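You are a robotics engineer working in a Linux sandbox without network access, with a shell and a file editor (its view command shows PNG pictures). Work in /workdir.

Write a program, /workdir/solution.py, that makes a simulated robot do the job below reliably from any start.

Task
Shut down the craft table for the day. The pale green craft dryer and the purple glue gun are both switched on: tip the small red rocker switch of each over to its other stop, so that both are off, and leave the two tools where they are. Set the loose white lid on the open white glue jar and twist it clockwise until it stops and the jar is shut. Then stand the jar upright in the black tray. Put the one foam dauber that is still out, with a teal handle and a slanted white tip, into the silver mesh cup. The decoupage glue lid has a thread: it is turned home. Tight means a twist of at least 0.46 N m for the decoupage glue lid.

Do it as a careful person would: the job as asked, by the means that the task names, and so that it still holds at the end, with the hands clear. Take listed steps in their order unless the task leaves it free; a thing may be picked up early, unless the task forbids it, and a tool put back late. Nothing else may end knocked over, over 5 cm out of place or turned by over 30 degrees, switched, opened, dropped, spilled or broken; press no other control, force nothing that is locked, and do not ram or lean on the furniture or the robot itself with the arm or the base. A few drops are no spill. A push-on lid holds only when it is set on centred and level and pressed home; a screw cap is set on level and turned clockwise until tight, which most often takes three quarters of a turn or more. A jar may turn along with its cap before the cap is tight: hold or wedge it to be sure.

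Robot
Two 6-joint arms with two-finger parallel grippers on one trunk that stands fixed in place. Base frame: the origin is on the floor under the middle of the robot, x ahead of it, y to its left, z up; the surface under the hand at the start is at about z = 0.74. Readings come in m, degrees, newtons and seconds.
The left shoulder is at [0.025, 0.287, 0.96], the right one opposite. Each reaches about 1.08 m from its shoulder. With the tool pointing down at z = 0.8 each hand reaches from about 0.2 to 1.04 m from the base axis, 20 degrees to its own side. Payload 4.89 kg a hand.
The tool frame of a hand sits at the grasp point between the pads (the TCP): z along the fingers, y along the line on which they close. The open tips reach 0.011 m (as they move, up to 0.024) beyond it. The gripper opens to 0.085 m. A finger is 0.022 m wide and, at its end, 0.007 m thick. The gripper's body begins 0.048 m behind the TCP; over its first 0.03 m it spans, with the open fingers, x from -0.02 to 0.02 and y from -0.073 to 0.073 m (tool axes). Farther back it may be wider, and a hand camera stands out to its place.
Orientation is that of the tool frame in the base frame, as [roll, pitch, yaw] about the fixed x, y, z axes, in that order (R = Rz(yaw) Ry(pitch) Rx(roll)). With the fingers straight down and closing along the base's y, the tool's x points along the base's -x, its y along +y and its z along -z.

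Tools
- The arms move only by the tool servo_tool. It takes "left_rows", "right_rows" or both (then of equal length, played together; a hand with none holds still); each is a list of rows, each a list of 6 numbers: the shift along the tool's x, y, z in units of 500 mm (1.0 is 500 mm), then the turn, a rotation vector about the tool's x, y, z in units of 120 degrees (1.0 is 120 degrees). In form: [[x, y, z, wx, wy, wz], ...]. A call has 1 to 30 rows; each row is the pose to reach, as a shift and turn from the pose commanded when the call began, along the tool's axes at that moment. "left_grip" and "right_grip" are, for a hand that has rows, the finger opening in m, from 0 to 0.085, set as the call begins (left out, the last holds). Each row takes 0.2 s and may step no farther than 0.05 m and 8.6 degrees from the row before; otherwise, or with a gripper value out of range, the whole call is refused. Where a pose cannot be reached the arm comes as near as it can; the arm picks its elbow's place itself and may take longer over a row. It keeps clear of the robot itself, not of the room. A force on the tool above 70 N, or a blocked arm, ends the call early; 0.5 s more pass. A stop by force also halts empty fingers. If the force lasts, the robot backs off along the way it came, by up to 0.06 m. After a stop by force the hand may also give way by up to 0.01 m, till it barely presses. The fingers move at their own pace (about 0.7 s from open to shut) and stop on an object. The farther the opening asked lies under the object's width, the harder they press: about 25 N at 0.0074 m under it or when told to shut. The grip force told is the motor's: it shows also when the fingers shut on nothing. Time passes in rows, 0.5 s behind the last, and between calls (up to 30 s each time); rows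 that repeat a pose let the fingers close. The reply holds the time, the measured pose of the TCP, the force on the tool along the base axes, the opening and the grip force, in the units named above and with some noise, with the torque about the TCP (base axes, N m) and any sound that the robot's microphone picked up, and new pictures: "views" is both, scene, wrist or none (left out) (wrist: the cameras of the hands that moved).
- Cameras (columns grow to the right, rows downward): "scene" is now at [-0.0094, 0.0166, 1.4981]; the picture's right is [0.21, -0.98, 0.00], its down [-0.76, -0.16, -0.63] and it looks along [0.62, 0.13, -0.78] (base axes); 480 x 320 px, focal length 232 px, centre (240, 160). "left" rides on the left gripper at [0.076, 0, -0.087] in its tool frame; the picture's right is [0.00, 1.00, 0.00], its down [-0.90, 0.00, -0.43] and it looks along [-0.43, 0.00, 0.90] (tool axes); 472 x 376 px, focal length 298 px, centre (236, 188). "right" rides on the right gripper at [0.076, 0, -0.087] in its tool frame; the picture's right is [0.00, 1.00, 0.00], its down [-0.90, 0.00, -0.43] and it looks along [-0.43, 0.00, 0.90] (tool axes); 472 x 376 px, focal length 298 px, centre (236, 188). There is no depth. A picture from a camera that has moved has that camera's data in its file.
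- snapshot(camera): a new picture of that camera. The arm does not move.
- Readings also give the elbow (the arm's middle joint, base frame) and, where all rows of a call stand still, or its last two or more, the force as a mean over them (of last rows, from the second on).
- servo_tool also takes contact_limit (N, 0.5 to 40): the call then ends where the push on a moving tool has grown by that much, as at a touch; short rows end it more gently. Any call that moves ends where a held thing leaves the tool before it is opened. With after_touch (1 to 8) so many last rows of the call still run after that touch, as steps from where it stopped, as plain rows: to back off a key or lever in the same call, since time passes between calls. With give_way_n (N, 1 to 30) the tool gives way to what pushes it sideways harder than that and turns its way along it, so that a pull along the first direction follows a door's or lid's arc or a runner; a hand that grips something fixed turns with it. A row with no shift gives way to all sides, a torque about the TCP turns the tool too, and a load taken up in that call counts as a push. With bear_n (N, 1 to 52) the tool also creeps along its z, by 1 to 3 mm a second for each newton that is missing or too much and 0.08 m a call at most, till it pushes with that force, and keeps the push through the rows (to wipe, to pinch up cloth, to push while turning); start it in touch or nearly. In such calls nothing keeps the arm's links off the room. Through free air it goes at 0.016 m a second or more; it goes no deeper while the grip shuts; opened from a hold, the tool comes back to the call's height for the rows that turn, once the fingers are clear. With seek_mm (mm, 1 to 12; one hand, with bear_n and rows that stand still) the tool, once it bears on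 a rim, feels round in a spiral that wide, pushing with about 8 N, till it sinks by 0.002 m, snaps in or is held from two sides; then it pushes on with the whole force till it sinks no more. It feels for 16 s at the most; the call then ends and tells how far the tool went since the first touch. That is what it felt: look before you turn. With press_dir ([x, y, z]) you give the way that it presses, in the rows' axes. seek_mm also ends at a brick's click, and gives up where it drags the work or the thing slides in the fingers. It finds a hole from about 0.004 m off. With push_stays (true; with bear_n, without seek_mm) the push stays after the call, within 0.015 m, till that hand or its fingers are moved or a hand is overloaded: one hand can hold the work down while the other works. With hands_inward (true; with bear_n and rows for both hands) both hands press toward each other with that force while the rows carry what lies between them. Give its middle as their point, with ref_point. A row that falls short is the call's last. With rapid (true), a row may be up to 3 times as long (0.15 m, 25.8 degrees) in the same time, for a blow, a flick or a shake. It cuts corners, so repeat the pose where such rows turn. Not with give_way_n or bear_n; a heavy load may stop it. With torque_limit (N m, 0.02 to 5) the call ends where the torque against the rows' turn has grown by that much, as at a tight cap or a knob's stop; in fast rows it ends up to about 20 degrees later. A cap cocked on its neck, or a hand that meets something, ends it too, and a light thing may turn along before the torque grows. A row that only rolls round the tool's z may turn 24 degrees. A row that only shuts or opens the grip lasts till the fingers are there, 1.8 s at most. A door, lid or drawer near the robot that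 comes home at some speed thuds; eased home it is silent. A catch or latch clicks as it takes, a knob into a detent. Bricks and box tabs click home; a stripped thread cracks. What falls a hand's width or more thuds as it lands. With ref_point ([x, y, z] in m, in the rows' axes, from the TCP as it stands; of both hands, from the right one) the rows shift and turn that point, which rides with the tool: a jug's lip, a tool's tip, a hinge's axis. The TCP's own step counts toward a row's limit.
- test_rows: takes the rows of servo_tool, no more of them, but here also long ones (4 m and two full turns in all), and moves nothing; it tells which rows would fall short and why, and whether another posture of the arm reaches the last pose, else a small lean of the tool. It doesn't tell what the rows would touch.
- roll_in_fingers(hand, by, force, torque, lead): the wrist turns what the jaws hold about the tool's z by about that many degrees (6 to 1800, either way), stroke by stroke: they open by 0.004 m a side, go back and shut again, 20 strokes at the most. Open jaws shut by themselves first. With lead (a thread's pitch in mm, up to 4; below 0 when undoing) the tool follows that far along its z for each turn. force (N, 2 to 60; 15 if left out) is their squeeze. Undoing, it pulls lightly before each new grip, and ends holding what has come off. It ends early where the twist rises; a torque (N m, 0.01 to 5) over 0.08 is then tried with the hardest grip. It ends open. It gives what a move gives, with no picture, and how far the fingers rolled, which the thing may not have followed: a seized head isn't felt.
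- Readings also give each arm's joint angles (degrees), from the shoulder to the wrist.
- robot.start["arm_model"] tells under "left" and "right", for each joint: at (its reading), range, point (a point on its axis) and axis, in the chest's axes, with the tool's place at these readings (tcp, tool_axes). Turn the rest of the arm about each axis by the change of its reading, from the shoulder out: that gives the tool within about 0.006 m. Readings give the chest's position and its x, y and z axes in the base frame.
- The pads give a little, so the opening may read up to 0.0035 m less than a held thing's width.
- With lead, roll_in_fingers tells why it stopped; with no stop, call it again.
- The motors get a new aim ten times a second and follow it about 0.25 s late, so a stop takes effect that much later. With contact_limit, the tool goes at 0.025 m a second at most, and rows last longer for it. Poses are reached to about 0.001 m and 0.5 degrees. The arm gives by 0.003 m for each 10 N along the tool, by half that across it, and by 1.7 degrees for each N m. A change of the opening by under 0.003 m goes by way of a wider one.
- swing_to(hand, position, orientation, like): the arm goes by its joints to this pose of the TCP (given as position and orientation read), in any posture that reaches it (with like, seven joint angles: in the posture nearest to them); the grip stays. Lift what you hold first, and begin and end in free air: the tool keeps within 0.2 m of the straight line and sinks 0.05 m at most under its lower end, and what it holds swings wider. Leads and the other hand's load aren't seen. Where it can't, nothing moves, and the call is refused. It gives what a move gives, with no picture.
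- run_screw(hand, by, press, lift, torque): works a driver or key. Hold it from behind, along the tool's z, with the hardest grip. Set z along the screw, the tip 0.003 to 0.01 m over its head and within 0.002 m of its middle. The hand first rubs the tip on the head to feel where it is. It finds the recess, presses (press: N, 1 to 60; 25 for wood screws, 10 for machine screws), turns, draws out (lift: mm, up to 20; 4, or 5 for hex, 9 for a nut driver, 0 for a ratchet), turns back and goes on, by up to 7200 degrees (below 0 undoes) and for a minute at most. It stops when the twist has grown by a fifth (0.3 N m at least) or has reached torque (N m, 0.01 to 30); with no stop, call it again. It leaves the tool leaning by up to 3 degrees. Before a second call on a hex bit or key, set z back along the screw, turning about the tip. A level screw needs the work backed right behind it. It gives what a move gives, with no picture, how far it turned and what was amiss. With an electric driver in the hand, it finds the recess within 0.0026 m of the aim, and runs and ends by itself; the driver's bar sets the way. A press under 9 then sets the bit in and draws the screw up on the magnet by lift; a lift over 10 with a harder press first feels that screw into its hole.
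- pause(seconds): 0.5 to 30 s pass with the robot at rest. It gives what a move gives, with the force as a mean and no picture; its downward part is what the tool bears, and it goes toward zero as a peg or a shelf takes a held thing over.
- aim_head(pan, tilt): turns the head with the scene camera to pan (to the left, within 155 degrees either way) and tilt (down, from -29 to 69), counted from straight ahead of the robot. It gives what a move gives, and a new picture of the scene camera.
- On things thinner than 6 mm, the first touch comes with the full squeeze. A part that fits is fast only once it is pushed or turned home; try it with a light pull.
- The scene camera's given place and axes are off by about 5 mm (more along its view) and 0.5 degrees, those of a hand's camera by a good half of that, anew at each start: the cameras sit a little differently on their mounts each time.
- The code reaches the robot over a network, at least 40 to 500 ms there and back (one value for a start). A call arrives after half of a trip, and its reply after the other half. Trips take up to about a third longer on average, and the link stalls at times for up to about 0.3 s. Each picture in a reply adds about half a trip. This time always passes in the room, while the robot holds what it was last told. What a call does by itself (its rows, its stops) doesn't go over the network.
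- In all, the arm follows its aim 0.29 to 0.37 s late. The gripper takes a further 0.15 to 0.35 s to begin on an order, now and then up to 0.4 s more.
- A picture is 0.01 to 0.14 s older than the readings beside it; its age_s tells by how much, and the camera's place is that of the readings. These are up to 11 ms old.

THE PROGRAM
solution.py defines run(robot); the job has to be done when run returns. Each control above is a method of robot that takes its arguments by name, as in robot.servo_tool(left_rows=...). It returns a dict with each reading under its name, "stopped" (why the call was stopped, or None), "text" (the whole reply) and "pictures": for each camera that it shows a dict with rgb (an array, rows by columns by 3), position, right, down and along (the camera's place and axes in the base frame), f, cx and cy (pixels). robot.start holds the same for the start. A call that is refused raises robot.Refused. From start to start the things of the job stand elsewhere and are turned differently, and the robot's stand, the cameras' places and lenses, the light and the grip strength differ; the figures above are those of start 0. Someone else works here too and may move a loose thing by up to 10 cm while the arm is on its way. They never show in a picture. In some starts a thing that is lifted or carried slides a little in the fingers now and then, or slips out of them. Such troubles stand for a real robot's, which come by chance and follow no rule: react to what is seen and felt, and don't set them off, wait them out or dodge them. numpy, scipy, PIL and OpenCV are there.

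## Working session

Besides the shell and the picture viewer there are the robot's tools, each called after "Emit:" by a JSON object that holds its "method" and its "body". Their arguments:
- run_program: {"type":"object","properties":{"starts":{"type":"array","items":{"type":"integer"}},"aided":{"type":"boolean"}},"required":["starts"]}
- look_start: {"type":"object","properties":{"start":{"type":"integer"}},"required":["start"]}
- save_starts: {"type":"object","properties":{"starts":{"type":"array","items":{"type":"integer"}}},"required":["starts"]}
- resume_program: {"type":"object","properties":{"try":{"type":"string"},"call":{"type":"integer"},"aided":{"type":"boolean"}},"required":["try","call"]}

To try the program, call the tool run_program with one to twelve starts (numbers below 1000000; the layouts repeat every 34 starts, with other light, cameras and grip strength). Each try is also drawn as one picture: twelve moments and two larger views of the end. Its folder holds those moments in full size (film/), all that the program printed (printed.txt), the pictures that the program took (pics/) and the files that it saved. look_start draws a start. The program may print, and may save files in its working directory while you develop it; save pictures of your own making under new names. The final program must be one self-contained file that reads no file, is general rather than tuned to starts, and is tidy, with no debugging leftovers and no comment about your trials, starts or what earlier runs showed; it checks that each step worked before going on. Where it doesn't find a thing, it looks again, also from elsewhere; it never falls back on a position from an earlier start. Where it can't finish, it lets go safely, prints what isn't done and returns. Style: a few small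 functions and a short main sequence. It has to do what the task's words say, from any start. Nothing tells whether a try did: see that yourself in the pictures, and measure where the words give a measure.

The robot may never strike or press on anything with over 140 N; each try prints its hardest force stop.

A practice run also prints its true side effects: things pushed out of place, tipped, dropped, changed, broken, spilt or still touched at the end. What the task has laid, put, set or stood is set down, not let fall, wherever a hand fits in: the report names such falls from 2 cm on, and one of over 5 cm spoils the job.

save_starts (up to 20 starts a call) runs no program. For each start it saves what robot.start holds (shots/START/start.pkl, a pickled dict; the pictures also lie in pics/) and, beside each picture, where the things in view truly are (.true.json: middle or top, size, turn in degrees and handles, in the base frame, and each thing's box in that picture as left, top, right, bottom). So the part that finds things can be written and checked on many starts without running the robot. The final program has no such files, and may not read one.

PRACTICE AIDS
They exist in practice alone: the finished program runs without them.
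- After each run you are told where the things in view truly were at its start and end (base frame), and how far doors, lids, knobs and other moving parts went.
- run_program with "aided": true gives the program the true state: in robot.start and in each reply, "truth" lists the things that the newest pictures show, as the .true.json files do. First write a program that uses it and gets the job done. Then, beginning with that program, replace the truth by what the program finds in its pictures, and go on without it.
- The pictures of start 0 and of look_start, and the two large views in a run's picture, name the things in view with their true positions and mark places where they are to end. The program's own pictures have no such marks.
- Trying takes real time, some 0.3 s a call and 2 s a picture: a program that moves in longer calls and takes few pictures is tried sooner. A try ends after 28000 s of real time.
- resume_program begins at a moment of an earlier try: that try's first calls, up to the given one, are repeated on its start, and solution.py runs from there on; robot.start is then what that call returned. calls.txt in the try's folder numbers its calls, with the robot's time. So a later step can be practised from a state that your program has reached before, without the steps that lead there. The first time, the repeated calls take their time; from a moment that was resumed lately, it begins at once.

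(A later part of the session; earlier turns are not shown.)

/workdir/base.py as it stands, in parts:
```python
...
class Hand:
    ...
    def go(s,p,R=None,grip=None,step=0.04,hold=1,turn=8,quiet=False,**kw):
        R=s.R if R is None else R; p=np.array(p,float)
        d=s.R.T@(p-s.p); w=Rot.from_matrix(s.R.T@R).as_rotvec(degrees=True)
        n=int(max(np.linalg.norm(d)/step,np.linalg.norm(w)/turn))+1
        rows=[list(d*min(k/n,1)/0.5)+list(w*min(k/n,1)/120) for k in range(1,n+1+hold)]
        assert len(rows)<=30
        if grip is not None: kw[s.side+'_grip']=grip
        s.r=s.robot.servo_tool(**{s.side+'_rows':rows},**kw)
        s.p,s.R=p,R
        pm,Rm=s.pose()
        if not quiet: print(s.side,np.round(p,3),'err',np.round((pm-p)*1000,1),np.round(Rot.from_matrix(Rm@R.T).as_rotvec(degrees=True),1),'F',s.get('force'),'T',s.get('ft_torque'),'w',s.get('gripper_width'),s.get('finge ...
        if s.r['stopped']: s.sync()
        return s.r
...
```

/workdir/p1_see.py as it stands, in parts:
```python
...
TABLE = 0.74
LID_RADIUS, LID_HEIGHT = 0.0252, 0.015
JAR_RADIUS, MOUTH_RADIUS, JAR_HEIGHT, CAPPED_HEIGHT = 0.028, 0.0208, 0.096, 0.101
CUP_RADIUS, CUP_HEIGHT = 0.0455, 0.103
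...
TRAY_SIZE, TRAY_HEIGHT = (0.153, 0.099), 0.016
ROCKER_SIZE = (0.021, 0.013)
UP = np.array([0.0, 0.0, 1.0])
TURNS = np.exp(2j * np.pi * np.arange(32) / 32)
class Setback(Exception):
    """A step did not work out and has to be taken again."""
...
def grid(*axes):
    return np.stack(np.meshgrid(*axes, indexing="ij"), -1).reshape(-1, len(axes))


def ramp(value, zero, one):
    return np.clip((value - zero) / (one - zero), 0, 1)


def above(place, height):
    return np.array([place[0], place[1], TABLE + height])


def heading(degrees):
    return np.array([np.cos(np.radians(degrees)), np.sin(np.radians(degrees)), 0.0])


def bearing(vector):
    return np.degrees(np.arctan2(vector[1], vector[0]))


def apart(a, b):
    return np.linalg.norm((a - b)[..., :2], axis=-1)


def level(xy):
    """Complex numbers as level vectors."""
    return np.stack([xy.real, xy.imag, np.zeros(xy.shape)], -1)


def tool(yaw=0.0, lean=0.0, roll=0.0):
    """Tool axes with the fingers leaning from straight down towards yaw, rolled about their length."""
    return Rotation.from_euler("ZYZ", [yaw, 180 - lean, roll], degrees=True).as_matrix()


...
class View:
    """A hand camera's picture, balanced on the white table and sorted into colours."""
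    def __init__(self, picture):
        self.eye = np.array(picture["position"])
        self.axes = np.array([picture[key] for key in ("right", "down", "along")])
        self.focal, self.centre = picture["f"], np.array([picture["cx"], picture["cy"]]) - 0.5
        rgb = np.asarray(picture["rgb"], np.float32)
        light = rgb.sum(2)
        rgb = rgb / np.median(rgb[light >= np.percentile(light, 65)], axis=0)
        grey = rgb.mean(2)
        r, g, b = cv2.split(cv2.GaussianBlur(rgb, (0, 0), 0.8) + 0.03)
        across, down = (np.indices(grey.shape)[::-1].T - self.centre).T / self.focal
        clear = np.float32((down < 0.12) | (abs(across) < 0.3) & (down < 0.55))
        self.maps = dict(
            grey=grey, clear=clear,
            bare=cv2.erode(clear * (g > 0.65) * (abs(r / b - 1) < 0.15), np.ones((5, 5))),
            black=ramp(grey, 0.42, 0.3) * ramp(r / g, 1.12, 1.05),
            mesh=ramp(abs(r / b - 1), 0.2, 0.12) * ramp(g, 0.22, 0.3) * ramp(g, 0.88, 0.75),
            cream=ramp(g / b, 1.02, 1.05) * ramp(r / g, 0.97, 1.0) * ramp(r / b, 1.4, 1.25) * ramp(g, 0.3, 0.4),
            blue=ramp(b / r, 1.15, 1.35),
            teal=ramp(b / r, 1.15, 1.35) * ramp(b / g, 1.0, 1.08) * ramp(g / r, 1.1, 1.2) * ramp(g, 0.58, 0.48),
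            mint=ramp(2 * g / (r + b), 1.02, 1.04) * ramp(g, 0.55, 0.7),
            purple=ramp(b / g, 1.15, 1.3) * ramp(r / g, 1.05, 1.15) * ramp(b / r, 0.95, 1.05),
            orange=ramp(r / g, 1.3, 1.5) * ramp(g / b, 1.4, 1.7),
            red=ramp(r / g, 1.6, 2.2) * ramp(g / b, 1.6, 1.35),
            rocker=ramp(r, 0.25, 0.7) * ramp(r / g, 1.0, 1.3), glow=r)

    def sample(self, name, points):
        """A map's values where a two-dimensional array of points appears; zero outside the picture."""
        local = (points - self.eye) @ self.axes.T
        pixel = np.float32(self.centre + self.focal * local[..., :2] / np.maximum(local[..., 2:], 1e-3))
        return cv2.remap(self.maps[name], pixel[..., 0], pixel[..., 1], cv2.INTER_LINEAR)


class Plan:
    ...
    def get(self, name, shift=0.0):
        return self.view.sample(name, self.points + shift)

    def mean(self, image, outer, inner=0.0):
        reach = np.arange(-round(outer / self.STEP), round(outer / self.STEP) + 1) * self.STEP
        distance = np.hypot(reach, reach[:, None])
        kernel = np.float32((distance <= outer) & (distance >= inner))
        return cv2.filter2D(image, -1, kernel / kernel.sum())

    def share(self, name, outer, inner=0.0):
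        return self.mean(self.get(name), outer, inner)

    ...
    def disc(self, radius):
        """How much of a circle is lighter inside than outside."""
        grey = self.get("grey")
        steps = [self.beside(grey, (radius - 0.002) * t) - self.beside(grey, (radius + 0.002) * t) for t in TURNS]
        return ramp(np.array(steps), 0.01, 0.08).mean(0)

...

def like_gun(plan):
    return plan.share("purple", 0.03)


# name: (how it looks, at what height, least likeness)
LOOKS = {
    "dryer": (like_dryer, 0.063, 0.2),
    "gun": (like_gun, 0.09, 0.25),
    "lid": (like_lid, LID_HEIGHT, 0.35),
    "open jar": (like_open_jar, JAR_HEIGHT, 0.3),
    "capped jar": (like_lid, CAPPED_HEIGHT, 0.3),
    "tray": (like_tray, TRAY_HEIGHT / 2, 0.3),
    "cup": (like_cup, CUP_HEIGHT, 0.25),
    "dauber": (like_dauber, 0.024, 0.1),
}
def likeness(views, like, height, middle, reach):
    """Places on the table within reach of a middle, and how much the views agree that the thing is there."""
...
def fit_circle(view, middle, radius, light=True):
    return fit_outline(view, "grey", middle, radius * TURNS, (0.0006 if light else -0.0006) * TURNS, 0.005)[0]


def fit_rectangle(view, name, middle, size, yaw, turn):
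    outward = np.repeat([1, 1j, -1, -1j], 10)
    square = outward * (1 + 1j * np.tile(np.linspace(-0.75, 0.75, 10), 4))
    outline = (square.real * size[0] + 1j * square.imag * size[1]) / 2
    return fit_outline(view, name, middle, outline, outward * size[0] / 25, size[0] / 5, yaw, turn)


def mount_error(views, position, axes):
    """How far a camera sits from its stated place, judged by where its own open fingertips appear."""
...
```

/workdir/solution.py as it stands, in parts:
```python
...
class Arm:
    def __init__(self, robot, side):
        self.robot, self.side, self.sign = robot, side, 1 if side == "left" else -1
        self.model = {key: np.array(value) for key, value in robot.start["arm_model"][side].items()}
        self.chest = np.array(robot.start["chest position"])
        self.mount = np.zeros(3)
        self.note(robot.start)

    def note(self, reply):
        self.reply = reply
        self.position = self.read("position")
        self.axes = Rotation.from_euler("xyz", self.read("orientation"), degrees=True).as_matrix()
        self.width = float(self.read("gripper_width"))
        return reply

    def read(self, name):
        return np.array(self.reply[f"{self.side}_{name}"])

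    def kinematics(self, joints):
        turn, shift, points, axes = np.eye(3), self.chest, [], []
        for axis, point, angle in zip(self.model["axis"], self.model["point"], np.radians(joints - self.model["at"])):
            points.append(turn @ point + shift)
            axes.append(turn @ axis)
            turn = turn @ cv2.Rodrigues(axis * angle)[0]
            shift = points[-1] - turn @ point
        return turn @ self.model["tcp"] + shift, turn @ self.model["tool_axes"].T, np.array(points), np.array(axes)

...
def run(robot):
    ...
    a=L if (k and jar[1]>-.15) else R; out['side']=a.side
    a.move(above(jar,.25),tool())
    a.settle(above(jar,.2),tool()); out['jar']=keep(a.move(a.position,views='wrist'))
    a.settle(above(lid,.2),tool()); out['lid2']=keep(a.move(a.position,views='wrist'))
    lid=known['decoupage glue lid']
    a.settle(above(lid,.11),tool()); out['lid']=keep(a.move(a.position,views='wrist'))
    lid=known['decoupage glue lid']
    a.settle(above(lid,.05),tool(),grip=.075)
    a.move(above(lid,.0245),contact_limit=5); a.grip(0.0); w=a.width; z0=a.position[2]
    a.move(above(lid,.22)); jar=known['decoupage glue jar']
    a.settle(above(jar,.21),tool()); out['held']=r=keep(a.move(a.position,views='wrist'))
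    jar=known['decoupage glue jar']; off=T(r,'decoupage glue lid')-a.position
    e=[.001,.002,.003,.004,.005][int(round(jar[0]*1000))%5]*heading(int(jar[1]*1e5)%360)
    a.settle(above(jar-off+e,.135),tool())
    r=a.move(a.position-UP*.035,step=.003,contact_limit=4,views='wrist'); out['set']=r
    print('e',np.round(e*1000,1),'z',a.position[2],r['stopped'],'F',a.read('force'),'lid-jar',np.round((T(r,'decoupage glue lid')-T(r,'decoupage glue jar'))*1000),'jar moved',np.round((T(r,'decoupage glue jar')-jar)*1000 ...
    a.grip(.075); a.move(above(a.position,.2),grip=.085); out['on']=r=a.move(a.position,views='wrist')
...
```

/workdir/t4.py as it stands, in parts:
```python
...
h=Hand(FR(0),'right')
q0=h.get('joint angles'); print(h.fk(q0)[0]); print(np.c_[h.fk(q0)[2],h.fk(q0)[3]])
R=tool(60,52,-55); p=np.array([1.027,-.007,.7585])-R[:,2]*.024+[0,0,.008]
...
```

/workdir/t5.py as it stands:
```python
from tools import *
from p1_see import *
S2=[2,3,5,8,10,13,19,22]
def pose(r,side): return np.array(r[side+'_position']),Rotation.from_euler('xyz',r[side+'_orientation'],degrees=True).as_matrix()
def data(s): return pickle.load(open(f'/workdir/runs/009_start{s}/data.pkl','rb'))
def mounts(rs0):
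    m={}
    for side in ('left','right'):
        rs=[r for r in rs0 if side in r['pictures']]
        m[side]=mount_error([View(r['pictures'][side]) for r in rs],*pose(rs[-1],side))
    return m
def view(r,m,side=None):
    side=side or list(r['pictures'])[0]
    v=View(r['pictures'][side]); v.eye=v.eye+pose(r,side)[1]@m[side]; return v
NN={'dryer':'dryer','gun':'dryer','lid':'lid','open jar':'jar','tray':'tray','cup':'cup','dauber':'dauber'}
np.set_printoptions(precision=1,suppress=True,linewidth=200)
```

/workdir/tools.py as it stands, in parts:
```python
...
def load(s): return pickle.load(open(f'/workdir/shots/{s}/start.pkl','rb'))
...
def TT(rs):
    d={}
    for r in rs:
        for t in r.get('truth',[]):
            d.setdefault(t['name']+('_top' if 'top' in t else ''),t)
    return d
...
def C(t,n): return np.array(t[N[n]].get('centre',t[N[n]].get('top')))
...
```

```bash
cd /workdir && python3 - <<'E'
s=open('p1_see.py').read()
s=s.replace('''def like_gun(plan):
    return plan.share("purple", 0.03)
''','''def like_gun(plan):
    on_base = ramp(plan.share("black", 0.025, 0.012), 0.05, 0.2)
    return plan.share("red", 0.009) * on_base * ramp(plan.share("purple", 0.058), 0.005, 0.03)
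''')
s=s.replace('''    "gun": (like_gun, 0.09, 0.25),''','''    "gun": (like_gun, 0.014, 0.12),''').replace('(like_lid, LID_HEIGHT, 0.35)','(like_lid, LID_HEIGHT, 0.45)').replace('JAR_HEIGHT, 0.3)','JAR_HEIGHT, 0.42)').replace('CAPPED_HEIGHT, 0.3)','CAPPED_HEIGHT, 0.45)').replace('CUP_HEIGHT, 0.25)','CUP_HEIGHT, 0.35)').replace('0.024, 0.1)','0.026, 0.08)')
open('p1_see.py','w').write(s)
E
cat > p2_arm.py <<'E'


# ---------------------------------------------------------------- moving

UPRIGHT = np.array([0.0, 10, 0, 85, 90, 90, 0])
FLIPPED = np.array([0.0, 10, 0, 130, 40, -90, 0])
OPEN = 0.085


def hand_points(opening):
    """Points throughout the fingers, knuckles, camera and wrist, in tool axes."""
    tip, gap = np.interp(opening, [0, 0.05, OPEN], [0.024, 0.021, 0.011]), opening / 2
    knuckle = np.interp(opening, [0, OPEN], [0.062, 0.075])
    boxes = [(-0.011, 0.011, gap, gap + 0.007, tip - 0.006, tip),
             (-0.011, 0.011, gap, gap + 0.013, tip - 0.04, tip - 0.006),
             (-0.014, 0.014, gap, gap + 0.033, tip - 0.055, tip - 0.046),
             (-0.007, 0.007, gap, knuckle, -0.09, -0.062),
             (-0.02, 0.02, 0.005, 0.042, -0.09, -0.048),
             (0.065, 0.1, 0.013, 0.013, -0.117, -0.08),
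             (-0.055, -0.03, 0.018, 0.018, -0.125, -0.08)]
    half = np.vstack([grid(*[np.linspace(a, b, int((b - a) / 0.012) + 2) for a, b in np.reshape(box, (3, 2))])
                      for box in boxes])
    wrist = 0.04 * level(TURNS[::3]) - np.arange(0.09, 0.2, 0.015)[:, None, None] * UP
    return np.unique(np.vstack([half, half * [1, -1, 1], *wrist]), axis=0)


class Arm:
    """One arm with its gripper and camera. Every move starts from the measured pose."""

    def __init__(self, robot, side):
        self.robot, self.side, self.sign = robot, side, 1 if side == "left" else -1
        self.model = {key: np.array(value) for key, value in robot.start["arm_model"][side].items()}
        self.chest = np.array(robot.start["chest position"])
        self.home = np.array([0.36, self.sign * 0.42, 1.1])
        self.mount = None
        self.load = None
        self.note(robot.start)

    def note(self, reply):
        self.reply = reply
        self.position = self.read("position")
        self.axes = Rotation.from_euler("xyz", self.read("orientation"), degrees=True).as_matrix()
        self.width = float(self.read("gripper_width"))
        return reply["stopped"]

    def read(self, name):
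        return np.array(self.reply[f"{self.side}_{name}"])

    def kinematics(self, joints):
        """The tool's place and axes, and a point on and the direction of every joint's axis."""
        turn, shift, points, hinges = np.eye(3), self.chest, [], []
        for axis, point, angle in zip(self.model["axis"], self.model["point"], np.radians(joints - self.model["at"])):
            points.append(turn @ point + shift)
            hinges.append(turn @ axis)
            turn = turn @ cv2.Rodrigues(axis * angle)[0]
            shift = points[-1] - turn @ point
        return turn @ self.model["tcp"] + shift, turn @ self.model["tool_axes"].T, np.array(points), np.array(hinges)

    def joints_for(self, position, axes, joints=UPRIGHT):
        """Joint angles for a pose, in the posture of the given ones and clear of the stops; None if out of reach."""
        low, high = self.model["range"].T
        spare = np.minimum(10, (high - low) / 2)
        for _ in range(30):
            at, facing, points, hinges = self.kinematics(joints)
            error = np.r_[position - at, 0.3 * Rotation.from_matrix(axes @ facing.T).as_rotvec()]
            if np.linalg.norm(error) < 0.0005:
                return joints
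            jacobian = np.vstack([np.cross(hinges, at - points).T, 0.3 * hinges.T])
            step = np.degrees(jacobian.T @ np.linalg.solve(jacobian @ jacobian.T + 1e-4 * np.eye(6), error))
            joints = np.clip(joints + step * min(1, 25 / abs(step).max()), low + spare, high - spare)
        return None

    def reaches(self, position, axes):
        return self.joints_for(position, axes) is not None

    def servo(self, rows, grip=None, **options):
        if grip is not None:
            options[self.side + "_grip"] = grip
        return self.note(self.robot.servo_tool(**{self.side + "_rows": np.array(rows).tolist()}, **options))

    def move(self, position, axes=None, touch=None, **options):
        """Goes straight to a pose. With a touch force it stops at a touch, and returns whether it did."""
        shift = self.axes.T @ (position - self.position)
        turn = Rotation.from_matrix(self.axes.T @ (self.axes if axes is None else axes)).as_rotvec(degrees=True)
        count = min(29, 1 + int(max(np.linalg.norm(shift) / (0.004 if touch else 0.035), np.linalg.norm(turn) / 8)))
        if touch:
            options["contact_limit"] = touch
        stopped = self.servo([np.r_[shift / 0.5, turn / 120] * min(k / count, 1) for k in range(1, count + 2)], **options)
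        if self.load and self.read("finger_force") < 1 or self.load and self.width < self.load[0] - 0.008:
            self.load = None
            raise Setback("it slipped out of the fingers")
        if stopped and not touch:
            raise Setback(stopped)
        if not stopped and np.linalg.norm(position - self.position) > 0.02:
            raise Setback(f"the {self.side} arm fell short")
        return bool(stopped)

    def settle(self, position, axes, **options):
        """Goes to a pose gently and corrects what error is left."""
        for _ in range(4):
            if self.move(position, axes, touch=5, **options):
                raise Setback("something is in the hand's way")
            if np.linalg.norm(position - self.position) < 0.0005 and abs(axes - self.axes).max() < 0.006:
                break

    def travel(self, position, axes, grip=None, height=0.23):
        """Goes up, across over everything on the table, and down."""
        height = max(height, position[2] - TABLE)
        if self.position[2] < TABLE + height - 0.02:
            self.move(above(self.position, min(height, 0.23)))
        if np.trace(self.axes.T @ axes) < 0.5:
            self.move(above((self.position + position) / 2 * [0.85, 1, 1], height + 0.03), tool())
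        self.move(above(position, height), axes, grip=grip)
        if position[2] < TABLE + height:
            self.move(position, axes)

    def swing(self, position, axes, posture):
        joints = self.joints_for(position, axes, posture)
        angles = Rotation.from_matrix(axes).as_euler("xyz", degrees=True)
        if joints is None or self.note(self.robot.swing_to(
                hand=self.side, position=position.tolist(), orientation=angles.tolist(), like=joints.tolist())):
            raise Setback(f"the {self.side} arm cannot turn its wrist over")

    def grip(self, width):
        self.load = None
        self.servo(np.zeros((4, 6)), grip=width)

    def take(self, width, squeeze=0.0):
        """Closes on a thing of about this width and remembers where it was taken from."""
        self.grip(squeeze)
        if abs(self.width - width) > 0.007 or self.read("finger_force") < 1.5:
            raise Setback("the fingers did not get hold of it")
        self.load = self.width, self.position, self.axes

    def look(self):
        self.servo(np.zeros((1, 6)), views="wrist")
        view = View(self.reply["pictures"][self.side])
        if self.mount is not None:
            view.eye += self.mount @ view.axes
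        return view

    def park(self):
        """Puts back what the hand still carries, lets go and goes home."""
        if self.load:
            _, position, axes = self.load
            self.travel(position + 0.02 * UP, axes)
            self.move(position - 0.003 * UP, touch=3)
        if np.linalg.norm(self.position - self.home) < 0.01:
            return
        if self.read("finger_force") > 1 and self.width > 0.005:
            self.grip(min(self.width + 0.025, OPEN))
        if self.read("joint angles")[5] < 0:
            if self.position[2] < TABLE + 0.1:
                self.move(self.position - 0.08 * self.axes[:, 2])
            self.move(above(self.position, 0.3))
            self.swing(self.home, tool(), UPRIGHT)
        elif self.position[2] < TABLE + 0.1 and self.axes[2, 2] > -0.8:
            self.move(self.position - 0.1 * self.axes[:, 2])
        self.travel(self.home, tool(), grip=OPEN)


# ---------------------------------------------------------------- the table

# x, y to the arm's own side, lean: where each camera looks from in a survey
STATIONS = [(0.40, 0.22, -15), (0.54, 0.08, -10), (0.62, 0.32, -10), (0.76, 0.12, -5), (0.86, 0.30, 5)]
# Per tool: the nose's colour, height and distance from the rocker; the lamp; rods (rearward, height, twice; radius).
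TOOLS = {
    "dryer": dict(nose=("black", 0.045, 0.06), lamp=-0.018, rods=[(-0.09, 0.028, 0.09, 0.028, 0.027)]),
    "gun": dict(nose=("orange", 0.066, 0.16), lamp=-0.016j,
                rods=[(-0.037, 0.106, -0.14, 0.07, 0.019), (-0.02, 0.113, 0.028, 0.133, 0.004),
                      (-0.034, 0.015, -0.05, 0.09, 0.013)]),
}
UPRIGHTS = {"open jar": (0.03, 0.085), "capped jar": (0.03, 0.085), "dauber": (0.02, 0.088), "cup": (0.05, 0.075)}


def rod(a, b, radius):
    """A row of balls (x, y, z, radius)."""
    count = 2 + int(np.linalg.norm(b - a) / radius * 1.5)
    return np.c_[np.linspace(a, b, count), np.full(count, radius)]


class Table:
    """What is known about the things on the table, and how the hands get at them."""

    def __init__(self, robot):
        self.arms = [Arm(robot, "left"), Arm(robot, "right")]
        self.views, self.places, self.yaws, self.surveys = [], {}, {}, 0

    def other(self, arm):
        return self.arms[self.arms[0] is arm]

    def clear_hands(self):
        for arm in sorted(self.arms, key=lambda arm: -arm.position[2]):
            arm.park()

    def survey(self):
        """Looks the whole table over, each time from other places."""
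        self.clear_hands()
        self.views, self.places = [], {}
        offset = 0.05 * heading(135 * self.surveys) * (self.surveys > 0)
        self.surveys += 1
        for arm in self.arms:
            views = []
            for x, y, lean in STATIONS:
                arm.travel(np.array([x, arm.sign * y, 1.08]) + offset, tool(0, lean), grip=OPEN)
                views.append(arm.look())
            if arm.mount is None:
                arm.mount = views[-1].axes @ arm.axes @ mount_error(views, arm.position, arm.axes)
                for view in views:
                    view.eye += arm.mount @ view.axes
            self.views += views
            arm.park()
        for name in LOOKS:
            self.spot(name, self.views, np.array([0.7, 0, 0]), 0.55)

    def spot(self, name, views, middle, reach):
        """Notes where the views show a thing, or that they don't."""
        like, height, least = LOOKS[name]
        places, score = likeness(views, like, height, middle, reach)
        score *= places[..., 0] > 0.25
        for other in {"cup": ["open jar"], "dauber": ["cup"]}.get(name, []):
            if other in self.places:
                score *= apart(places, self.places[other]) > 0.06
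        self.places.pop(name, None)
        place = peak(places, score, least)
        if place is not None and name in TOOLS:
            colour, nose_height, distance = TOOLS[name]["nose"]
            places, score = likeness(views + self.views, lambda plan: plan.share(colour, 0.012), nose_height, place, 0.2)
            nose = peak(places, score * (abs(apart(places, place) - distance) < 0.025), 0.1)
            if nose is None:
                return
            self.yaws[name] = bearing(place - nose)
        if place is not None:
            self.places[name] = above(place, height)

    def find(self, name):
        if name not in self.places:
            raise Setback(f"the {name} is not to be seen")
        return self.places[name]

    def recheck(self, name, view):
        """Finds a thing afresh in a close view; tells whether it is still where it was thought to be."""
        before = self.find(name)
        self.spot(name, [view], before, 0.14)
        return apart(self.find(name), before) < 0.012

    def obstacles(self, but):
        balls = [np.zeros((1, 4))]
        for name, place in self.places.items():
            if name in UPRIGHTS and name not in but:
                radius, top = UPRIGHTS[name]
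                balls.append(rod(above(place, 0.01), above(place, top), radius))
            for u, h, v, k, radius in TOOLS[name]["rods"] if name in TOOLS else []:
                rear = heading(self.yaws[name])
                balls.append(rod(above(place + u * rear, h), above(place + v * rear, k), radius))
        return np.vstack(balls)

    def crowding(self, points, balls):
        """A cost for points near known things, or low down where no view showed bare table behind them."""
        room = (cdist(points, balls[:, :3]) - balls[:, 3]).min()
        if room < 0.003:
            return np.inf
        low = points[points[:, 2] < TABLE + 0.13][None]
        unseen = np.sum(np.max([view.sample("bare", low) for view in self.views], 0) < 0.5) if low.size else 0
        return 1000 * max(0.016 - room, 0) + 0.1 * unseen

    def choose(self, options, opening, but=(), balls=None, also=None, posture=UPRIGHT):
        """The best of some (cost, arm, position, axes) that the arm reaches with room for its hand and wrist."""
        balls = self.obstacles(but) if balls is None else np.vstack([self.obstacles(but), balls])
        shape = hand_points(opening)
        rated = []
        for cost, arm, position, axes in options:
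            points = position + shape @ axes.T
            if points[shape[:, 2] < -0.04, 2].min() > TABLE + 0.015:
                rated.append((cost + self.crowding(points, balls), arm, position, axes))
        least, best = np.inf, None
        for cost, *pose in sorted(rated, key=lambda option: option[0]):
            if cost >= least:
                break
            joints = pose[0].joints_for(*pose[1:], posture)
            if joints is not None and (also is None or also(*pose)):
                links = pose[0].kinematics(joints)[2][3:]
                cost += self.crowding(np.linspace(links[:-1], links[1:], 20).reshape(-1, 3) - 0.055 * UP, balls)
                if cost < least:
                    least, best = cost, pose
        if best is None:
            raise Setback("no hand can get there")
        return best

    def approach(self, name, plan, back):
        """Brings a hand to just short of its planned pose and looks; follows the thing if it has been moved."""
        for _ in range(4):
            arm, position, axes = plan(self.find(name))
            self.other(arm).park()
            arm.travel(position - back * axes[:, 2], axes)
            view = arm.look()
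            if self.recheck(name, view):
                return arm, axes, view
        raise Setback(f"the {name} does not stay in one place")
E
cat > p3_job.py <<'E'


# ---------------------------------------------------------------- the steps

TIGHT = 0.7
SEATED, ON_LID, ON_JAR, ON_FOAM, BESIDE_JAR = 0.112, 0.0245, 0.074, 0.082, 0.052


def awkwardness(arm, place, yaw, lean=0, roll=0):
    """A cost that favours the nearer arm and a plain, upright hand."""
    return -20 * arm.sign * place[1] + 0.02 * abs(yaw) + 0.15 * lean + 0.02 * abs(roll)


def press_position(rocker, yaw, axes):
    """Where the tool is when its lowest fingertip corner is just over the raised end of a rocker."""
    corners = grid([-0.01, 0.01], [-0.007, 0.007], [0.024]) @ axes.T
    weight = np.exp(-corners[:, 2] / 0.001 + corners[:, 2].min() / 0.001)
    return rocker + 0.008 * heading(yaw) + 0.008 * UP - weight @ corners / weight.sum()


def lamp_lit(view, name, rocker, yaw):
    lamp = TOOLS[name]["lamp"] * np.exp(1j * np.radians(yaw))
    return view.sample("rocker", rocker + level(lamp + np.outer([0, 0.002, 0.004], TURNS))).max() > 0.8


def switch_off(table, name):
    def plan(rocker):
        options = []
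        for yaw, lean, roll in grid(range(-100, 101, 10), range(12, 61, 8), range(-165, 181, 15)):
            axes = tool(yaw, lean, roll)
            position = press_position(rocker, table.yaws[name], axes)
            options += [(awkwardness(arm, rocker, yaw, lean, roll), arm, position, axes) for arm in table.arms]
        return table.choose(options, 0.0, also=lambda arm, position, axes: arm.reaches(position - 0.13 * axes[:, 2], axes))

    arm, axes, view = table.approach(name, plan, 0.13)
    lookout, yaw = arm.position, table.yaws[name]
    rocker, _ = fit_rectangle(view, "rocker", table.find(name), ROCKER_SIZE, yaw, 0)
    position = press_position(rocker, yaw, axes)
    arm.grip(0.0)
    arm.move(position - 0.09 * axes[:, 2], axes)
    arm.settle(position, axes)
    touched = arm.move(position - 0.016 * UP, touch=4)
    clicked = "click" in arm.reply["text"]
    arm.move(position, axes)
    arm.move(lookout, axes)
    if lamp_lit(arm.look(), name, rocker, yaw) or not (touched or clicked):
        raise Setback("its lamp is still lit")
    arm.park()


def level_options(table, place, height, yaws=range(-90, 91, 15)):
    return [(awkwardness(arm, place, yaw), arm, above(place, height), tool(yaw)) for arm in table.arms for yaw in yaws]


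def seat_lid(arm, mouth, axes):
    """Lowers the lid onto the jar's mouth, feeling round it if it lands on the rim."""
    for offset in [0, 1, -1, 1j, -1j, 2, -2]:
        aim = mouth + 0.0016 * (offset.real * axes[:, 0] + offset.imag * axes[:, 1])
        arm.settle(above(aim, SEATED + 0.013), axes)
        if arm.move(above(aim, SEATED - 0.006), touch=3) and arm.position[2] < TABLE + SEATED + 0.003:
            return
        arm.move(above(aim, SEATED + 0.018), axes)
    raise Setback("the lid does not go on")


def set_lid(table):
    if "capped jar" in table.places and "open jar" not in table.places:
        return
    jar = table.find("open jar")
    arm, axes, view = table.approach("lid", lambda lid: table.choose(
        level_options(table, lid, ON_LID), 0.07, also=lambda arm, _, axes: arm.reaches(above(jar, 0.23), axes)), 0.09)
    lid = fit_circle(view, table.find("lid"), LID_RADIUS)
    arm.settle(above(lid, ON_LID), axes, grip=0.07)
    arm.take(2 * LID_RADIUS)
    offset = (arm.position - lid) * [1, 1, 0]
    _, _, view = table.approach("open jar", lambda jar: (arm, above(jar, SEATED), axes), 0.1)
    mouth = fit_circle(view, table.find("open jar"), MOUTH_RADIUS, light=False)
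    seat_lid(arm, mouth + offset, axes)
    arm.grip(0.07)
    arm.move(above(mouth, 0.21), axes, grip=OPEN)
    table.places["capped jar"] = table.places.pop("open jar")
    if not table.recheck("capped jar", arm.look()):
        raise Setback("the lid does not sit on the jar")
    del table.places["lid"]


def twist_home(arm, lid, yaw):
    """Turns the lid clockwise, stroke by stroke, until it resists with the twist that makes it tight."""
    for stroke in range(8):
        arm.settle(above(lid, SEATED - min(stroke, 3) * 0.001), tool(yaw + 55), grip=0.064)
        slack = arm.read("ft_torque")[2]
        arm.grip(0.0)
        if abs(arm.width - 2 * LID_RADIUS) > 0.004:
            raise Setback("the fingers did not get hold of the lid")
        turned, twist = 0, 0
        while turned < 105:
            step = np.clip((TIGHT - twist) / 0.035, 3, 110 - turned)
            arm.servo([[0, 0, 0, 0, 0, step / 120]] * 2, bear_n=4)
            turned, twist = turned + step, arm.read("ft_torque")[2] - slack
            if twist >= TIGHT:
                return
        arm.grip(0.064)
        arm.move(arm.position, tool(yaw + 55))
    raise Setback("the lid keeps turning")


def tighten_lid(table):
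    def turner_fits(holder, position, axes):
        yaw, turner = bearing(axes[:, 2]), table.other(holder)
        return (all(turner.reaches(above(position, h), tool(yaw + a)) for h, a in grid([SEATED, 0.23], [-58, 58]))
                and holder.joints_for(position - 0.09 * axes[:, 2], axes, FLIPPED) is not None)

    jar = table.find("capped jar")
    options = [(0.05 * abs(yaw + 45 * arm.sign), arm, above(jar, BESIDE_JAR), tool(yaw, 78, 180))
               for arm in table.arms for yaw in range(-90, 91, 10)]
    holder, position, axes = table.choose(options, OPEN, but=["capped jar"], also=turner_fits, posture=FLIPPED)
    turner, yaw = table.other(holder), bearing(axes[:, 2])
    table.clear_hands()
    holder.swing(position - 0.09 * axes[:, 2] + 0.23 * UP, axes, FLIPPED)
    holder.move(position - 0.09 * axes[:, 2] + 0.08 * UP, axes)
    holder.settle(position - 0.09 * axes[:, 2], axes)
    turner.travel(above(jar, 0.21), tool(yaw), height=0.3)
    view = turner.look()
    if not table.recheck("capped jar", view):
        raise Setback("the jar has been moved")
    jar = fit_circle(view, table.find("capped jar"), LID_RADIUS)
    holder.settle(above(jar, BESIDE_JAR) + 0.003 * axes[:, 2], axes)
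    holder.grip(0.0)
    view = turner.look()
    if abs(holder.width - 2 * JAR_RADIUS) > 0.005 or not table.recheck("capped jar", view):
        raise Setback("the fingers did not get hold of the jar")
    lid = fit_circle(view, table.find("capped jar"), LID_RADIUS)
    turner.move(above(lid, 0.17), tool(yaw + 55))
    twist_home(turner, lid, yaw)
    table.clear_hands()


def see_tray(table, view):
    return fit_rectangle(view, "black", table.find("tray"), TRAY_SIZE, 90, 90)


def stow_jar(table):
    jar = table.find("capped jar")
    arm, axes, view = table.approach("tray", lambda tray: table.choose(
        level_options(table, tray, ON_JAR), 0.075, but=["capped jar"],
        also=lambda arm, _, axes: arm.reaches(above(jar, 0.23), axes)), 0.17)
    tray, _ = see_tray(table, view)
    _, axes, view = table.approach("capped jar", lambda jar: table.choose(
        [option for option in level_options(table, jar, ON_JAR) if option[1] is arm], 0.08, but=["capped jar"]), 0.13)
    jar = fit_circle(view, table.find("capped jar"), LID_RADIUS)
    arm.settle(above(jar, ON_JAR), axes, grip=0.08)
    arm.take(2 * JAR_RADIUS)
    way = np.linspace(above(jar, 0.06), above(tray, 0.06), 30)
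    balls = table.obstacles(but=["capped jar"])
    lift = 0.045 if (cdist(way, balls[:, :3]) - balls[:, 3]).min() > 0.055 else 0.125
    arm.move(above(jar, ON_JAR + lift))
    arm.move(above(tray, ON_JAR + lift))
    view = arm.look()
    arm.settle(above(tray, ON_JAR + 0.025), axes)
    if not arm.move(above(tray, ON_JAR - 0.01), touch=3):
        raise Setback("the jar met no floor")
    arm.grip(0.08)
    arm.move(above(tray, 0.24), axes)
    view = arm.look()
    table.places["capped jar"] = tray
    if not table.recheck("capped jar", view):
        raise Setback("the jar does not stand in the tray")
    arm.park()


def free_spot(views, cup):
    """The place in the cup farthest from the foam tips already in it, and the way to them."""
    tips = []
    for height in (0.07, 0.08, 0.09, 0.1):
        places, score = likeness(views, lambda plan: plan.disc(0.0145) ** 3, height, cup, 0.034)
        tips.append(places[score > 0.4])
    tips, spots = np.vstack(tips), above(cup, 0) + 0.02 * level(TURNS)
    return spots[cdist(spots, tips).min(1).argmax()] if len(tips) else above(cup, 0)


def stow_dauber(table):
    dauber = table.find("dauber")

    def plan_drop(cup, spot):
        rim = np.c_[above(cup, CUP_HEIGHT) + CUP_RADIUS * level(TURNS), np.full(len(TURNS), 0.002)]
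        options = [(awkwardness(arm, cup, yaw, lean, roll) + 300 * abs(tool(yaw)[:, 1] @ (spot - cup)),
                    arm, above(spot, ON_FOAM + 0.004), tool(yaw, lean, roll))
                   for arm in table.arms for yaw, lean, roll in grid(range(-90, 91, 10), range(0, 41, 10), [0, 180])]
        return table.choose(options, 0.036, but=["cup", "dauber"], balls=rim,
                            also=lambda arm, position, axes: arm.reaches(position + 0.145 * UP, axes) and any(
                                arm.reaches(above(dauber, 0.23), turned) for turned in headings(axes)))

    def headings(axes):
        return [Rotation.from_euler("z", angle, degrees=True).as_matrix() @ axes for angle in range(-120, 121, 15)]

    _, _, view = table.approach("cup", lambda cup: plan_drop(cup, cup), 0.14)
    cup = table.find("cup")
    spot = free_spot([view], cup)
    arm, drop, drop_axes = plan_drop(cup, spot)
    _, axes, _ = table.approach("dauber", lambda dauber: table.choose(
        [(abs(turned - tool()).sum(), arm, above(dauber, ON_FOAM), turned) for turned in headings(drop_axes)],
        0.06, but=["dauber"], also=lambda arm, position, axes: arm.reaches(position + 0.15 * UP, axes)), 0.08)
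    arm.settle(above(table.find("dauber"), ON_FOAM), axes, grip=0.06)
    arm.take(0.017, squeeze=0.015)
    arm.travel(drop + 0.135 * UP, drop_axes)
    if not table.recheck("cup", arm.look()):
        raise Setback("the cup has been moved")
    arm.move(drop + 0.11 * UP, drop_axes)
    arm.move(drop, drop_axes, touch=2.5)
    if arm.position[2] > drop[2] + 0.012:
        raise Setback("the dauber does not go into the cup")
    arm.grip(0.036)
    arm.move(drop + 0.14 * UP, drop_axes)
    table.places["dauber"] = cup
    table.spot("dauber", [arm.look()], cup, 0.14)
    arm.park()


def attempt(table, step, tries=5):
    """Takes a step, and after each setback lets go, looks afresh and takes it again."""
    for count in range(tries):
        try:
            if count or not table.views:
                table.survey()
            step(table)
            return True
        except (Setback, table.arms[0].robot.Refused) as reason:
            print("Setback:", reason)
    return False


def run(robot):
    table = Table(robot)
    steps = [("switch off the craft dryer", lambda table: switch_off(table, "dryer")),
             ("switch off the glue gun", lambda table: switch_off(table, "gun")),
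             ("set the lid on the jar", set_lid),
             ("twist the lid tight", tighten_lid),
             ("stand the jar in the tray", stow_jar),
             ("put the dauber into the cup", stow_dauber)]
    while steps and attempt(table, steps[0][1]):
        steps.pop(0)
    try:
        table.clear_hands()
    except (Setback, robot.Refused) as reason:
        print("The hands could not go home:", reason)
    print("Not done: " + "; ".join(name for name, _ in steps) if steps else "All done.")
E
cat > dev.py <<'E'


# ---- dev logging (not part of the final program)
import time as _time
_LOG = open('log.txt', 'w')
np.set_printoptions(precision=4, suppress=True, linewidth=200)
def _log(*a): print(*a, file=_LOG, flush=True)
_n = [0]
_note = Arm.note
def _note2(self, reply):
    r = _note(self, reply)
    if reply['time'] > 0 and reply is not self.robot.start:
        _n[0] += 1
        import sys
        f = sys._getframe(1); names = []
        while f and f.f_code.co_name != 'attempt':
            names.append(f.f_code.co_name); f = f.f_back
        heard = [l for l in reply['text'].split('\n') if 'heard' in l]
        _log(_n[0], self.side[0], '<'.join(n for n in names if n not in ('servo', '<lambda>')), self.position, 'F', self.read('force'), 'Tz', self.read('ft_torque')[2], 'w', self.width, self.read('finger_force'), (r or '')[:110], *heard)
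    return r
Arm.note = _note2
_choose = Table.choose
def _choose2(self, *a, **k):
    t = _time.process_time(); b = _choose(self, *a, **k); z = b[2][:, 2]
    e = Rotation.from_matrix(b[2]).as_euler('ZYZ', degrees=True) if z[2] > -.999 else [bearing(-b[2][:, 0]), 180, 0]
    _log('# choose', b[0].side, b[1], 'yaw/lean/roll', round(e[0]), round(180 - e[1]), round(e[2]), 'cpu', round(_time.process_time() - t, 1)); return b
Table.choose = _choose2
_spot = Table.spot
def _spot2(self, name, *a):
    _spot(self, name, *a); _log('# spot', name, self.places.get(name), self.yaws.get(name, ''), 'score', round(_sc[0], 2))
Table.spot = _spot2
_sc = [0]; _peak = peak
def peak(places, score, least):
    if least != 0.1: _sc[0] = float(score.max())
    return _peak(places, score, least)
_fit = fit_outline
def fit_outline(*a, **k):
    r = _fit(*a, **k); _log('# fit', a[1], r[0], round(r[1], 1), 'moved', (r[0] - a[2])[:2] * 1000); return r
_print = print
def print(*a, **k):
    if 'file' not in k: _print('# PRINT', *a, file=_LOG, flush=True)
    _print(*a, **k)
import warnings; warnings.filterwarnings('ignore', 'Gimbal')
E
cat > mk.sh <<'E'
cd /workdir; cat p1_see.py p2_arm.py p3_job.py > final.py; cat final.py dev.py > solution.py
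E
sh mk.sh; cat > t8.py <<'E'
from t5 import *
import final as F, time
class FR:
    def __init__(s,n): s.start=load(n)
def table(s):
    d=data(s); m=mounts(d['survey']); T=F.Table(FR(s)); T.views=[]
    for r in d['survey']:
        side=list(r['pictures'])[0]; v=F.View(r['pictures'][side]); v.eye+=pose(r,side)[1]@m[side]; T.views.append(v)
    for n in F.LOOKS: T.spot(n,T.views,np.array([.7,0,0]),.55)
    return T,d,m
class Stop(Exception): pass
def show(b):
    z=b[2][:,2]; e=Rotation.from_matrix(b[2]).as_euler('ZYZ',degrees=True) if z[2]>-.999 else [bearing(-b[2][:,0]),180,0]
    return f"{b[0].side[0]}({e[0]:.0f},{180-e[1]:.0f},{e[2]:.0f})"
if __name__=='__main__':
  for s in S2:
    T,d,m=table(s); t=TT(d['survey']); o=[]
    c=T.choose
    def ch(*a,**k):
        t0=time.time()
        try: o.append(show(c(*a,**k))+f" {time.time()-t0:.0f}s")
        except F.Setback as e: o.append(str(e))
        raise Stop
    T.choose=ch
    for f in (lambda:F.switch_off(T,'dryer'),lambda:F.switch_off(T,'gun'),lambda:F.set_lid(T),lambda:(T.places.update({'capped jar':T.places.pop('open jar')}),F.tighten_lid(T)),lambda:F.stow_jar(T),lambda:F.stow_dauber(T)):
        try: f()
        except Stop: pass
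        except F.Setback as e: o.append(str(e))
    cup=T.places['cup']
    print(s,{k:round(v) for k,v in T.yaws.items()},'gun err',(T.places.get('gun',np.zeros(3))-C(t,'dryer')-[.073,.221,0])[:2]*1000,*o,(F.free_spot([view(d['cup'],m)],cup)-cup)[:2]*1000)
E
python3 t8.py
```

```text
2 {'dryer': 9, 'gun': -1} gun err [-0.8 -0.3] r(0,12,0) 2s l(-80,44,45) 2s l(-15,0,0) 0s no hand can get there l(15,0,0) 0s l(-50,0,0) 0s [19.6 -3.9]
3 {'dryer': 6, 'gun': -1} gun err [-1.7 -0.9] r(0,12,0) 2s r(80,60,75) 2s r(15,0,0) 0s no hand can get there r(-60,0,0) 0s l(-30,0,0) 0s [19.6 -3.9]
5 {'dryer': 7, 'gun': -1} gun err [-0.5 -0.1] r(0,12,15) 3s r(80,60,75) 3s r(-15,0,0) 0s no hand can get there r(-90,0,0) 0s l(-40,10,0) 2s [19.6 -3.9]
8 {'dryer': 6, 'gun': -1} gun err [-1.  -0.1] r(0,12,0) 2s r(60,52,-60) 9s r(-15,0,0) 0s no hand can get there r(-45,0,0) 0s l(-50,0,0) 0s [19.6 -3.9]
10 {'dryer': 8, 'gun': -1} gun err [-3.1  1.4] r(0,12,0) 3s l(-80,44,45) 2s l(-15,0,0) 0s no hand can get there r(75,0,0) 0s l(-50,0,0) 0s [19.6 -3.9]
13 {'dryer': 8, 'gun': -1} gun err [-1.  -0.9] r(0,12,0) 2s r(60,52,-60) 8s r(-15,0,0) 0s no hand can get there r(60,0,0) 0s l(-50,0,0) 0s [19.6 -3.9]
19 {'dryer': 7, 'gun': 1} gun err [-0.2  4.4] r(0,12,0) 2s l(-80,44,45) 2s l(-0,0,0) 0s no hand can get there r(-60,0,0) 0s l(-40,0,0) 0s [20.  0.]
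22 {'dryer': 6, 'gun': -1} gun err [-2.   1.7] r(0,12,0) 2s l(-80,44,45) 2s r(15,0,0) 0s no hand can get there l(15,0,0) 0s no hand can get there [-18.5   7.7]
```

```bash
cd /workdir && sed -i 's/min() > TABLE + 0.015:/min() > TABLE + 0.013:/' p2_arm.py && sed -i 's/0.082, 0.052$/0.082, 0.054/' p3_job.py && sh mk.sh && cat > t9.py <<'E'
from t8 import *
for s in (2,8,19,22):
    T,d,m=table(s); cup=T.places['cup']; v=view(d['cup'],m)
    for V in ([v],[v]+T.views):
      o=[]
      for h in (.06,.07,.08,.09,.1):
        P,sc=likeness(V,lambda p:p.disc(.0145)**3,h,cup,.034)
        pk=(sc==ndimage.maximum_filter(sc,9))&(sc>.25)
        o.append(f"h{h}:"+' '.join(f"{(p-cup)[:2]*1000}{x:.2f}" for p,x in list(zip(P[pk],sc[pk]))[:3]))
      print(s,*o)
L=T.arms[0]
for lean in (20,25,30,35,40,45):
    print(lean,[(y,r) for y in range(-90,91,15) for r in (0,180) if L.reaches(above(cup,.086),tool(y,lean,r)) and L.reaches(above(cup,.23),tool(y,lean,r))])
print([t for t in d['cup']['truth'] if 'dauber' in t['name']])
E
python3 t9.py
```

```text
2 h0.06:[ -8. -14.]0.37 [ -8. -12.]0.37 [ -8. -10.]0.37 h0.07:[-10. -14.]0.77 [-10. -12.]0.77 [-10. -10.]0.77 h0.08:[-14. -14.]0.84 [-14. -12.]0.84 [-14. -10.]0.84 h0.09:[-18. -14.]0.84 [-18. -12.]0.84 [-18. -10.]0.84 h0.1:[-22. -14.]0.84 [-22. -12.]0.84 [-22. -10.]0.84
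2 h0.06:[-4. -6.]0.47 [ 4. 22.]0.41 [12. -4.]0.27 h0.07:[ -6. -10.]0.61 [-2. 22.]0.34 h0.08:[ -8. -10.]0.83 [-4. 20.]0.34 h0.09:[-14. -12.]0.94 [-14. -10.]0.94 [-14.  -8.]0.94 h0.1:[-22. -14.]0.94 [-22. -12.]0.94 [-20. -14.]0.94
8 h0.06:[-10. -14.]0.51 [-10. -12.]0.51 [-10. -10.]0.51 h0.07:[-14. -14.]0.81 [-14. -12.]0.81 [-14. -10.]0.81 h0.08:[-16. -14.]0.84 [-16. -12.]0.84 [-16. -10.]0.84 h0.09:[-20. -14.]0.84 [-20. -12.]0.84 [-20. -10.]0.84 h0.1:[-24. -14.]0.84 [-24. -12.]0.84 [-24. -10.]0.84
8 h0.06:[-10. -10.]0.42 [ 2. 22.]0.52 h0.07:[ -8. -10.]0.61 [ 2. 20.]0.53 h0.08:[-12. -10.]0.82 [-2. 20.]0.50 h0.09:[-18. -14.]0.95 [-8. 16.]0.48 [-8. 18.]0.48 h0.1:[-22. -14.]0.94 [-10.  16.]0.39
19 h0.06:[ -4. -10.]0.47 [-4. -8.]0.47 [-4. -6.]0.47 h0.07:[ -8. -10.]0.83 [-8. -8.]0.83 [-8. -6.]0.83 h0.08:[-12. -10.]0.84 [-12.  -8.]0.84 [-12.  -6.]0.84 h0.09:[-14. -12.]0.84 [-14. -10.]0.84 [-14.  -8.]0.84 h0.1:[-18. -12.]0.84 [-18. -10.]0.84 [-18.  -8.]0.84
19 h0.06:[-4. -6.]0.35 [-2. -6.]0.35 [2. 8.]0.58 h0.07:[ -8. -10.]0.59 [-8. -8.]0.59 [-8. -6.]0.59 h0.08:[-10.  -6.]0.85 [-8. -6.]0.85 [-6. -6.]0.85 h0.09:[-14. -10.]0.91 [-14.  -8.]0.91 [-14.  -6.]0.91 h0.1:[-18. -12.]0.91 [-18. -10.]0.91 [-18.  -8.]0.91
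22 h0.06:[  4. -22.]0.67 [  4. -20.]0.67 [  4. -18.]0.67 h0.07:[ -2. -22.]0.69 [ -2. -20.]0.69 [ -2. -18.]0.69 h0.08:[ -8. -22.]0.66 [ -8. -20.]0.66 [ -8. -18.]0.66 h0.09:[-14. -20.]0.49 [-14. -18.]0.49 [-14. -16.]0.49 h0.1:[-18. -20.]0.43 [-18. -18.]0.43 [-18. -16.]0.43
22 h0.06:[  8. -20.]0.53 [  8. -18.]0.53 h0.07:[  0. -20.]0.56 [  0. -18.]0.56 [  2. -20.]0.56 h0.08:[ -8. -20.]0.58 [ -8. -18.]0.58 [ -6. -20.]0.58 h0.09:[-14. -20.]0.51 [-14. -18.]0.51 [-12. -20.]0.51 h0.1:[-18. -20.]0.42 [8. 6.]0.94 [8. 8.]0.94
20 []
25 [(-15, 0), (0, 0)]
30 [(-45, 0), (-45, 180), (-30, 0), (-30, 180), (-15, 0), (0, 0), (15, 0), (15, 180)]
35 [(-45, 0), (-45, 180), (-30, 0), (-30, 180), (-15, 0), (0, 0), (15, 0), (15, 180), (30, 0), (30, 180)]
40 [(-60, 0), (-60, 180), (-45, 0), (-45, 180), (-30, 0), (-30, 180), (-15, 0), (0, 0), (15, 0), (15, 180), (30, 0), (30, 180)]
45 [(-60, 0), (-60, 180), (-45, 0), (-45, 180), (-30, 0), (-30, 180), (-15, 0), (0, 0), (15, 0), (15, 180), (30, 0), (30, 180)]
[{'name': 'chisel foam dauber', 'centre': [0.571, -0.078, 0.76], 'size': [0.031, 0.031, 0.04], 'yaw': -2.0, 'tilt': 0, 'foot_top_z': [0.74, 0.78]}, {'name': 'round foam dauber head', 'centre': [1.048, 0.235, 0.804], 'corners': [[1.059, 0.246, 0.83], [1.042, 0.249, 0.78], [1.034, 0.229, 0.781], [1.059, 0.224, 0.783]], 'top_z': 0.833}, {'name': 'short foam dauber head', 'centre': [1.033, 0.206, 0.793], 'corners': [[1.048, 0.202, 0.803], [1.037, 0.22, 0.793], [1.018, 0.21, 0.784], [1.028, 0.191, 0.803]], 'top_z': 0.813}, {'name': 'short foam dauber', 'centre': [1.033, 0.206, 0.758], 'size': [0.031, 0.031, 0.029], 'yaw': 89.0, 'tilt': 0, 'foot_top_z': [0.744, 0.773]}, {'name': 'round foam dauber', 'centre': [1.048, 0.235, 0.759], 'size': [0.031, 0.031, 0.03], 'yaw': 89.0, 'tilt': 0, 'foot_top_z': [0.744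, 0.774]}]
```

```bash
cd /workdir && python3 - <<'E'
s=open('p3_job.py').read()
a=s.index('def free_spot('); b=s.index('def stow_dauber(')
s=s[:a]+'''def free_spot(views, cup):
    """The place in the cup that is farthest from the round foam tips already in it."""
    maps = [likeness(views, lambda plan: plan.disc(0.0145) ** 3, height, cup, 0.034) for height in (0.07, 0.08, 0.09)]
    places, score = maps[0][0], ndimage.gaussian_filter(np.mean([score ** 2 for _, score in maps], 0), 1.5)
    tips, spots = [], above(cup, 0) + 0.02 * level(TURNS)
    while score.max() > 0.04 and len(tips) < 2:
        tips.append(places[np.unravel_index(score.argmax(), score.shape)])
        score *= apart(places, tips[-1]) > 0.024
    return spots[cdist(spots, tips).min(1).argmax()] if tips else above(cup, 0)


'''+s[b:]
s=s.replace('''abs(tool(yaw)[:, 1] @ (spot - cup)),
                    arm, above(spot, ON_FOAM + 0.004), tool(yaw, lean, roll))
                   for arm in table.arms for yaw, lean, roll in grid(range(-90, 91, 10), range(0, 41, 10), [0, 180])]''','''abs(tool(yaw)[:, 1] @ (spot - cup)) + 1500 * short,
                    arm, above(spot, ON_FOAM + 0.004 + short), tool(yaw, lean, roll)) for arm in table.arms
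                   for yaw, lean, roll, short in grid(range(-90, 91, 10), range(0, 41, 10), [0, 180], [0, 0.01])]''')
s=s.replace("0.082, 0.054","0.085, 0.054").replace("free_spot([view], cup)","free_spot([view] + table.views, cup)")
open('p3_job.py','w').write(s)
E
sh mk.sh; sed -i "s/F.free_spot(\[view(d\['cup'\],m)\],cup)/F.free_spot([view(d['cup'],m)]+T.views,cup)/; s/lambda:F.switch_off(T,'dryer'),lambda:F.switch_off(T,'gun'),//" t8.py; python3 t8.py | cut -d']' -f2-
```

```text
 l(-15,0,0) 0s r(50,78,180) 0s l(15,0,0) 0s l(-50,0,0) 0s [19.6 -3.9]
 r(15,0,0) 0s l(-50,78,180) 0s r(-60,0,0) 0s l(-20,0,0) 0s [19.6 -3.9]
 r(-15,0,0) 0s l(-50,78,180) 0s r(-90,0,0) 0s l(-20,10,0) 2s [19.6 -3.9]
 r(-15,0,0) 0s l(-50,78,180) 0s r(-45,0,0) 0s l(-60,0,0) 0s [18.5 -7.7]
 l(-15,0,0) 0s l(-50,78,180) 0s r(75,0,0) 0s l(-50,0,0) 0s [19.6 -3.9]
 r(-15,0,0) 0s l(-50,78,180) 0s r(60,0,0) 0s l(-50,0,0) 0s [18.5 -7.7]
 l(-0,0,0) 0s l(-60,78,180) 0s r(-60,0,0) 0s l(70,0,0) 0s [20.  0.]
 r(15,0,0) 0s l(-50,78,180) 0s l(15,0,0) 0s l(-10,30,0) 2s [-14.1  14.1]
```

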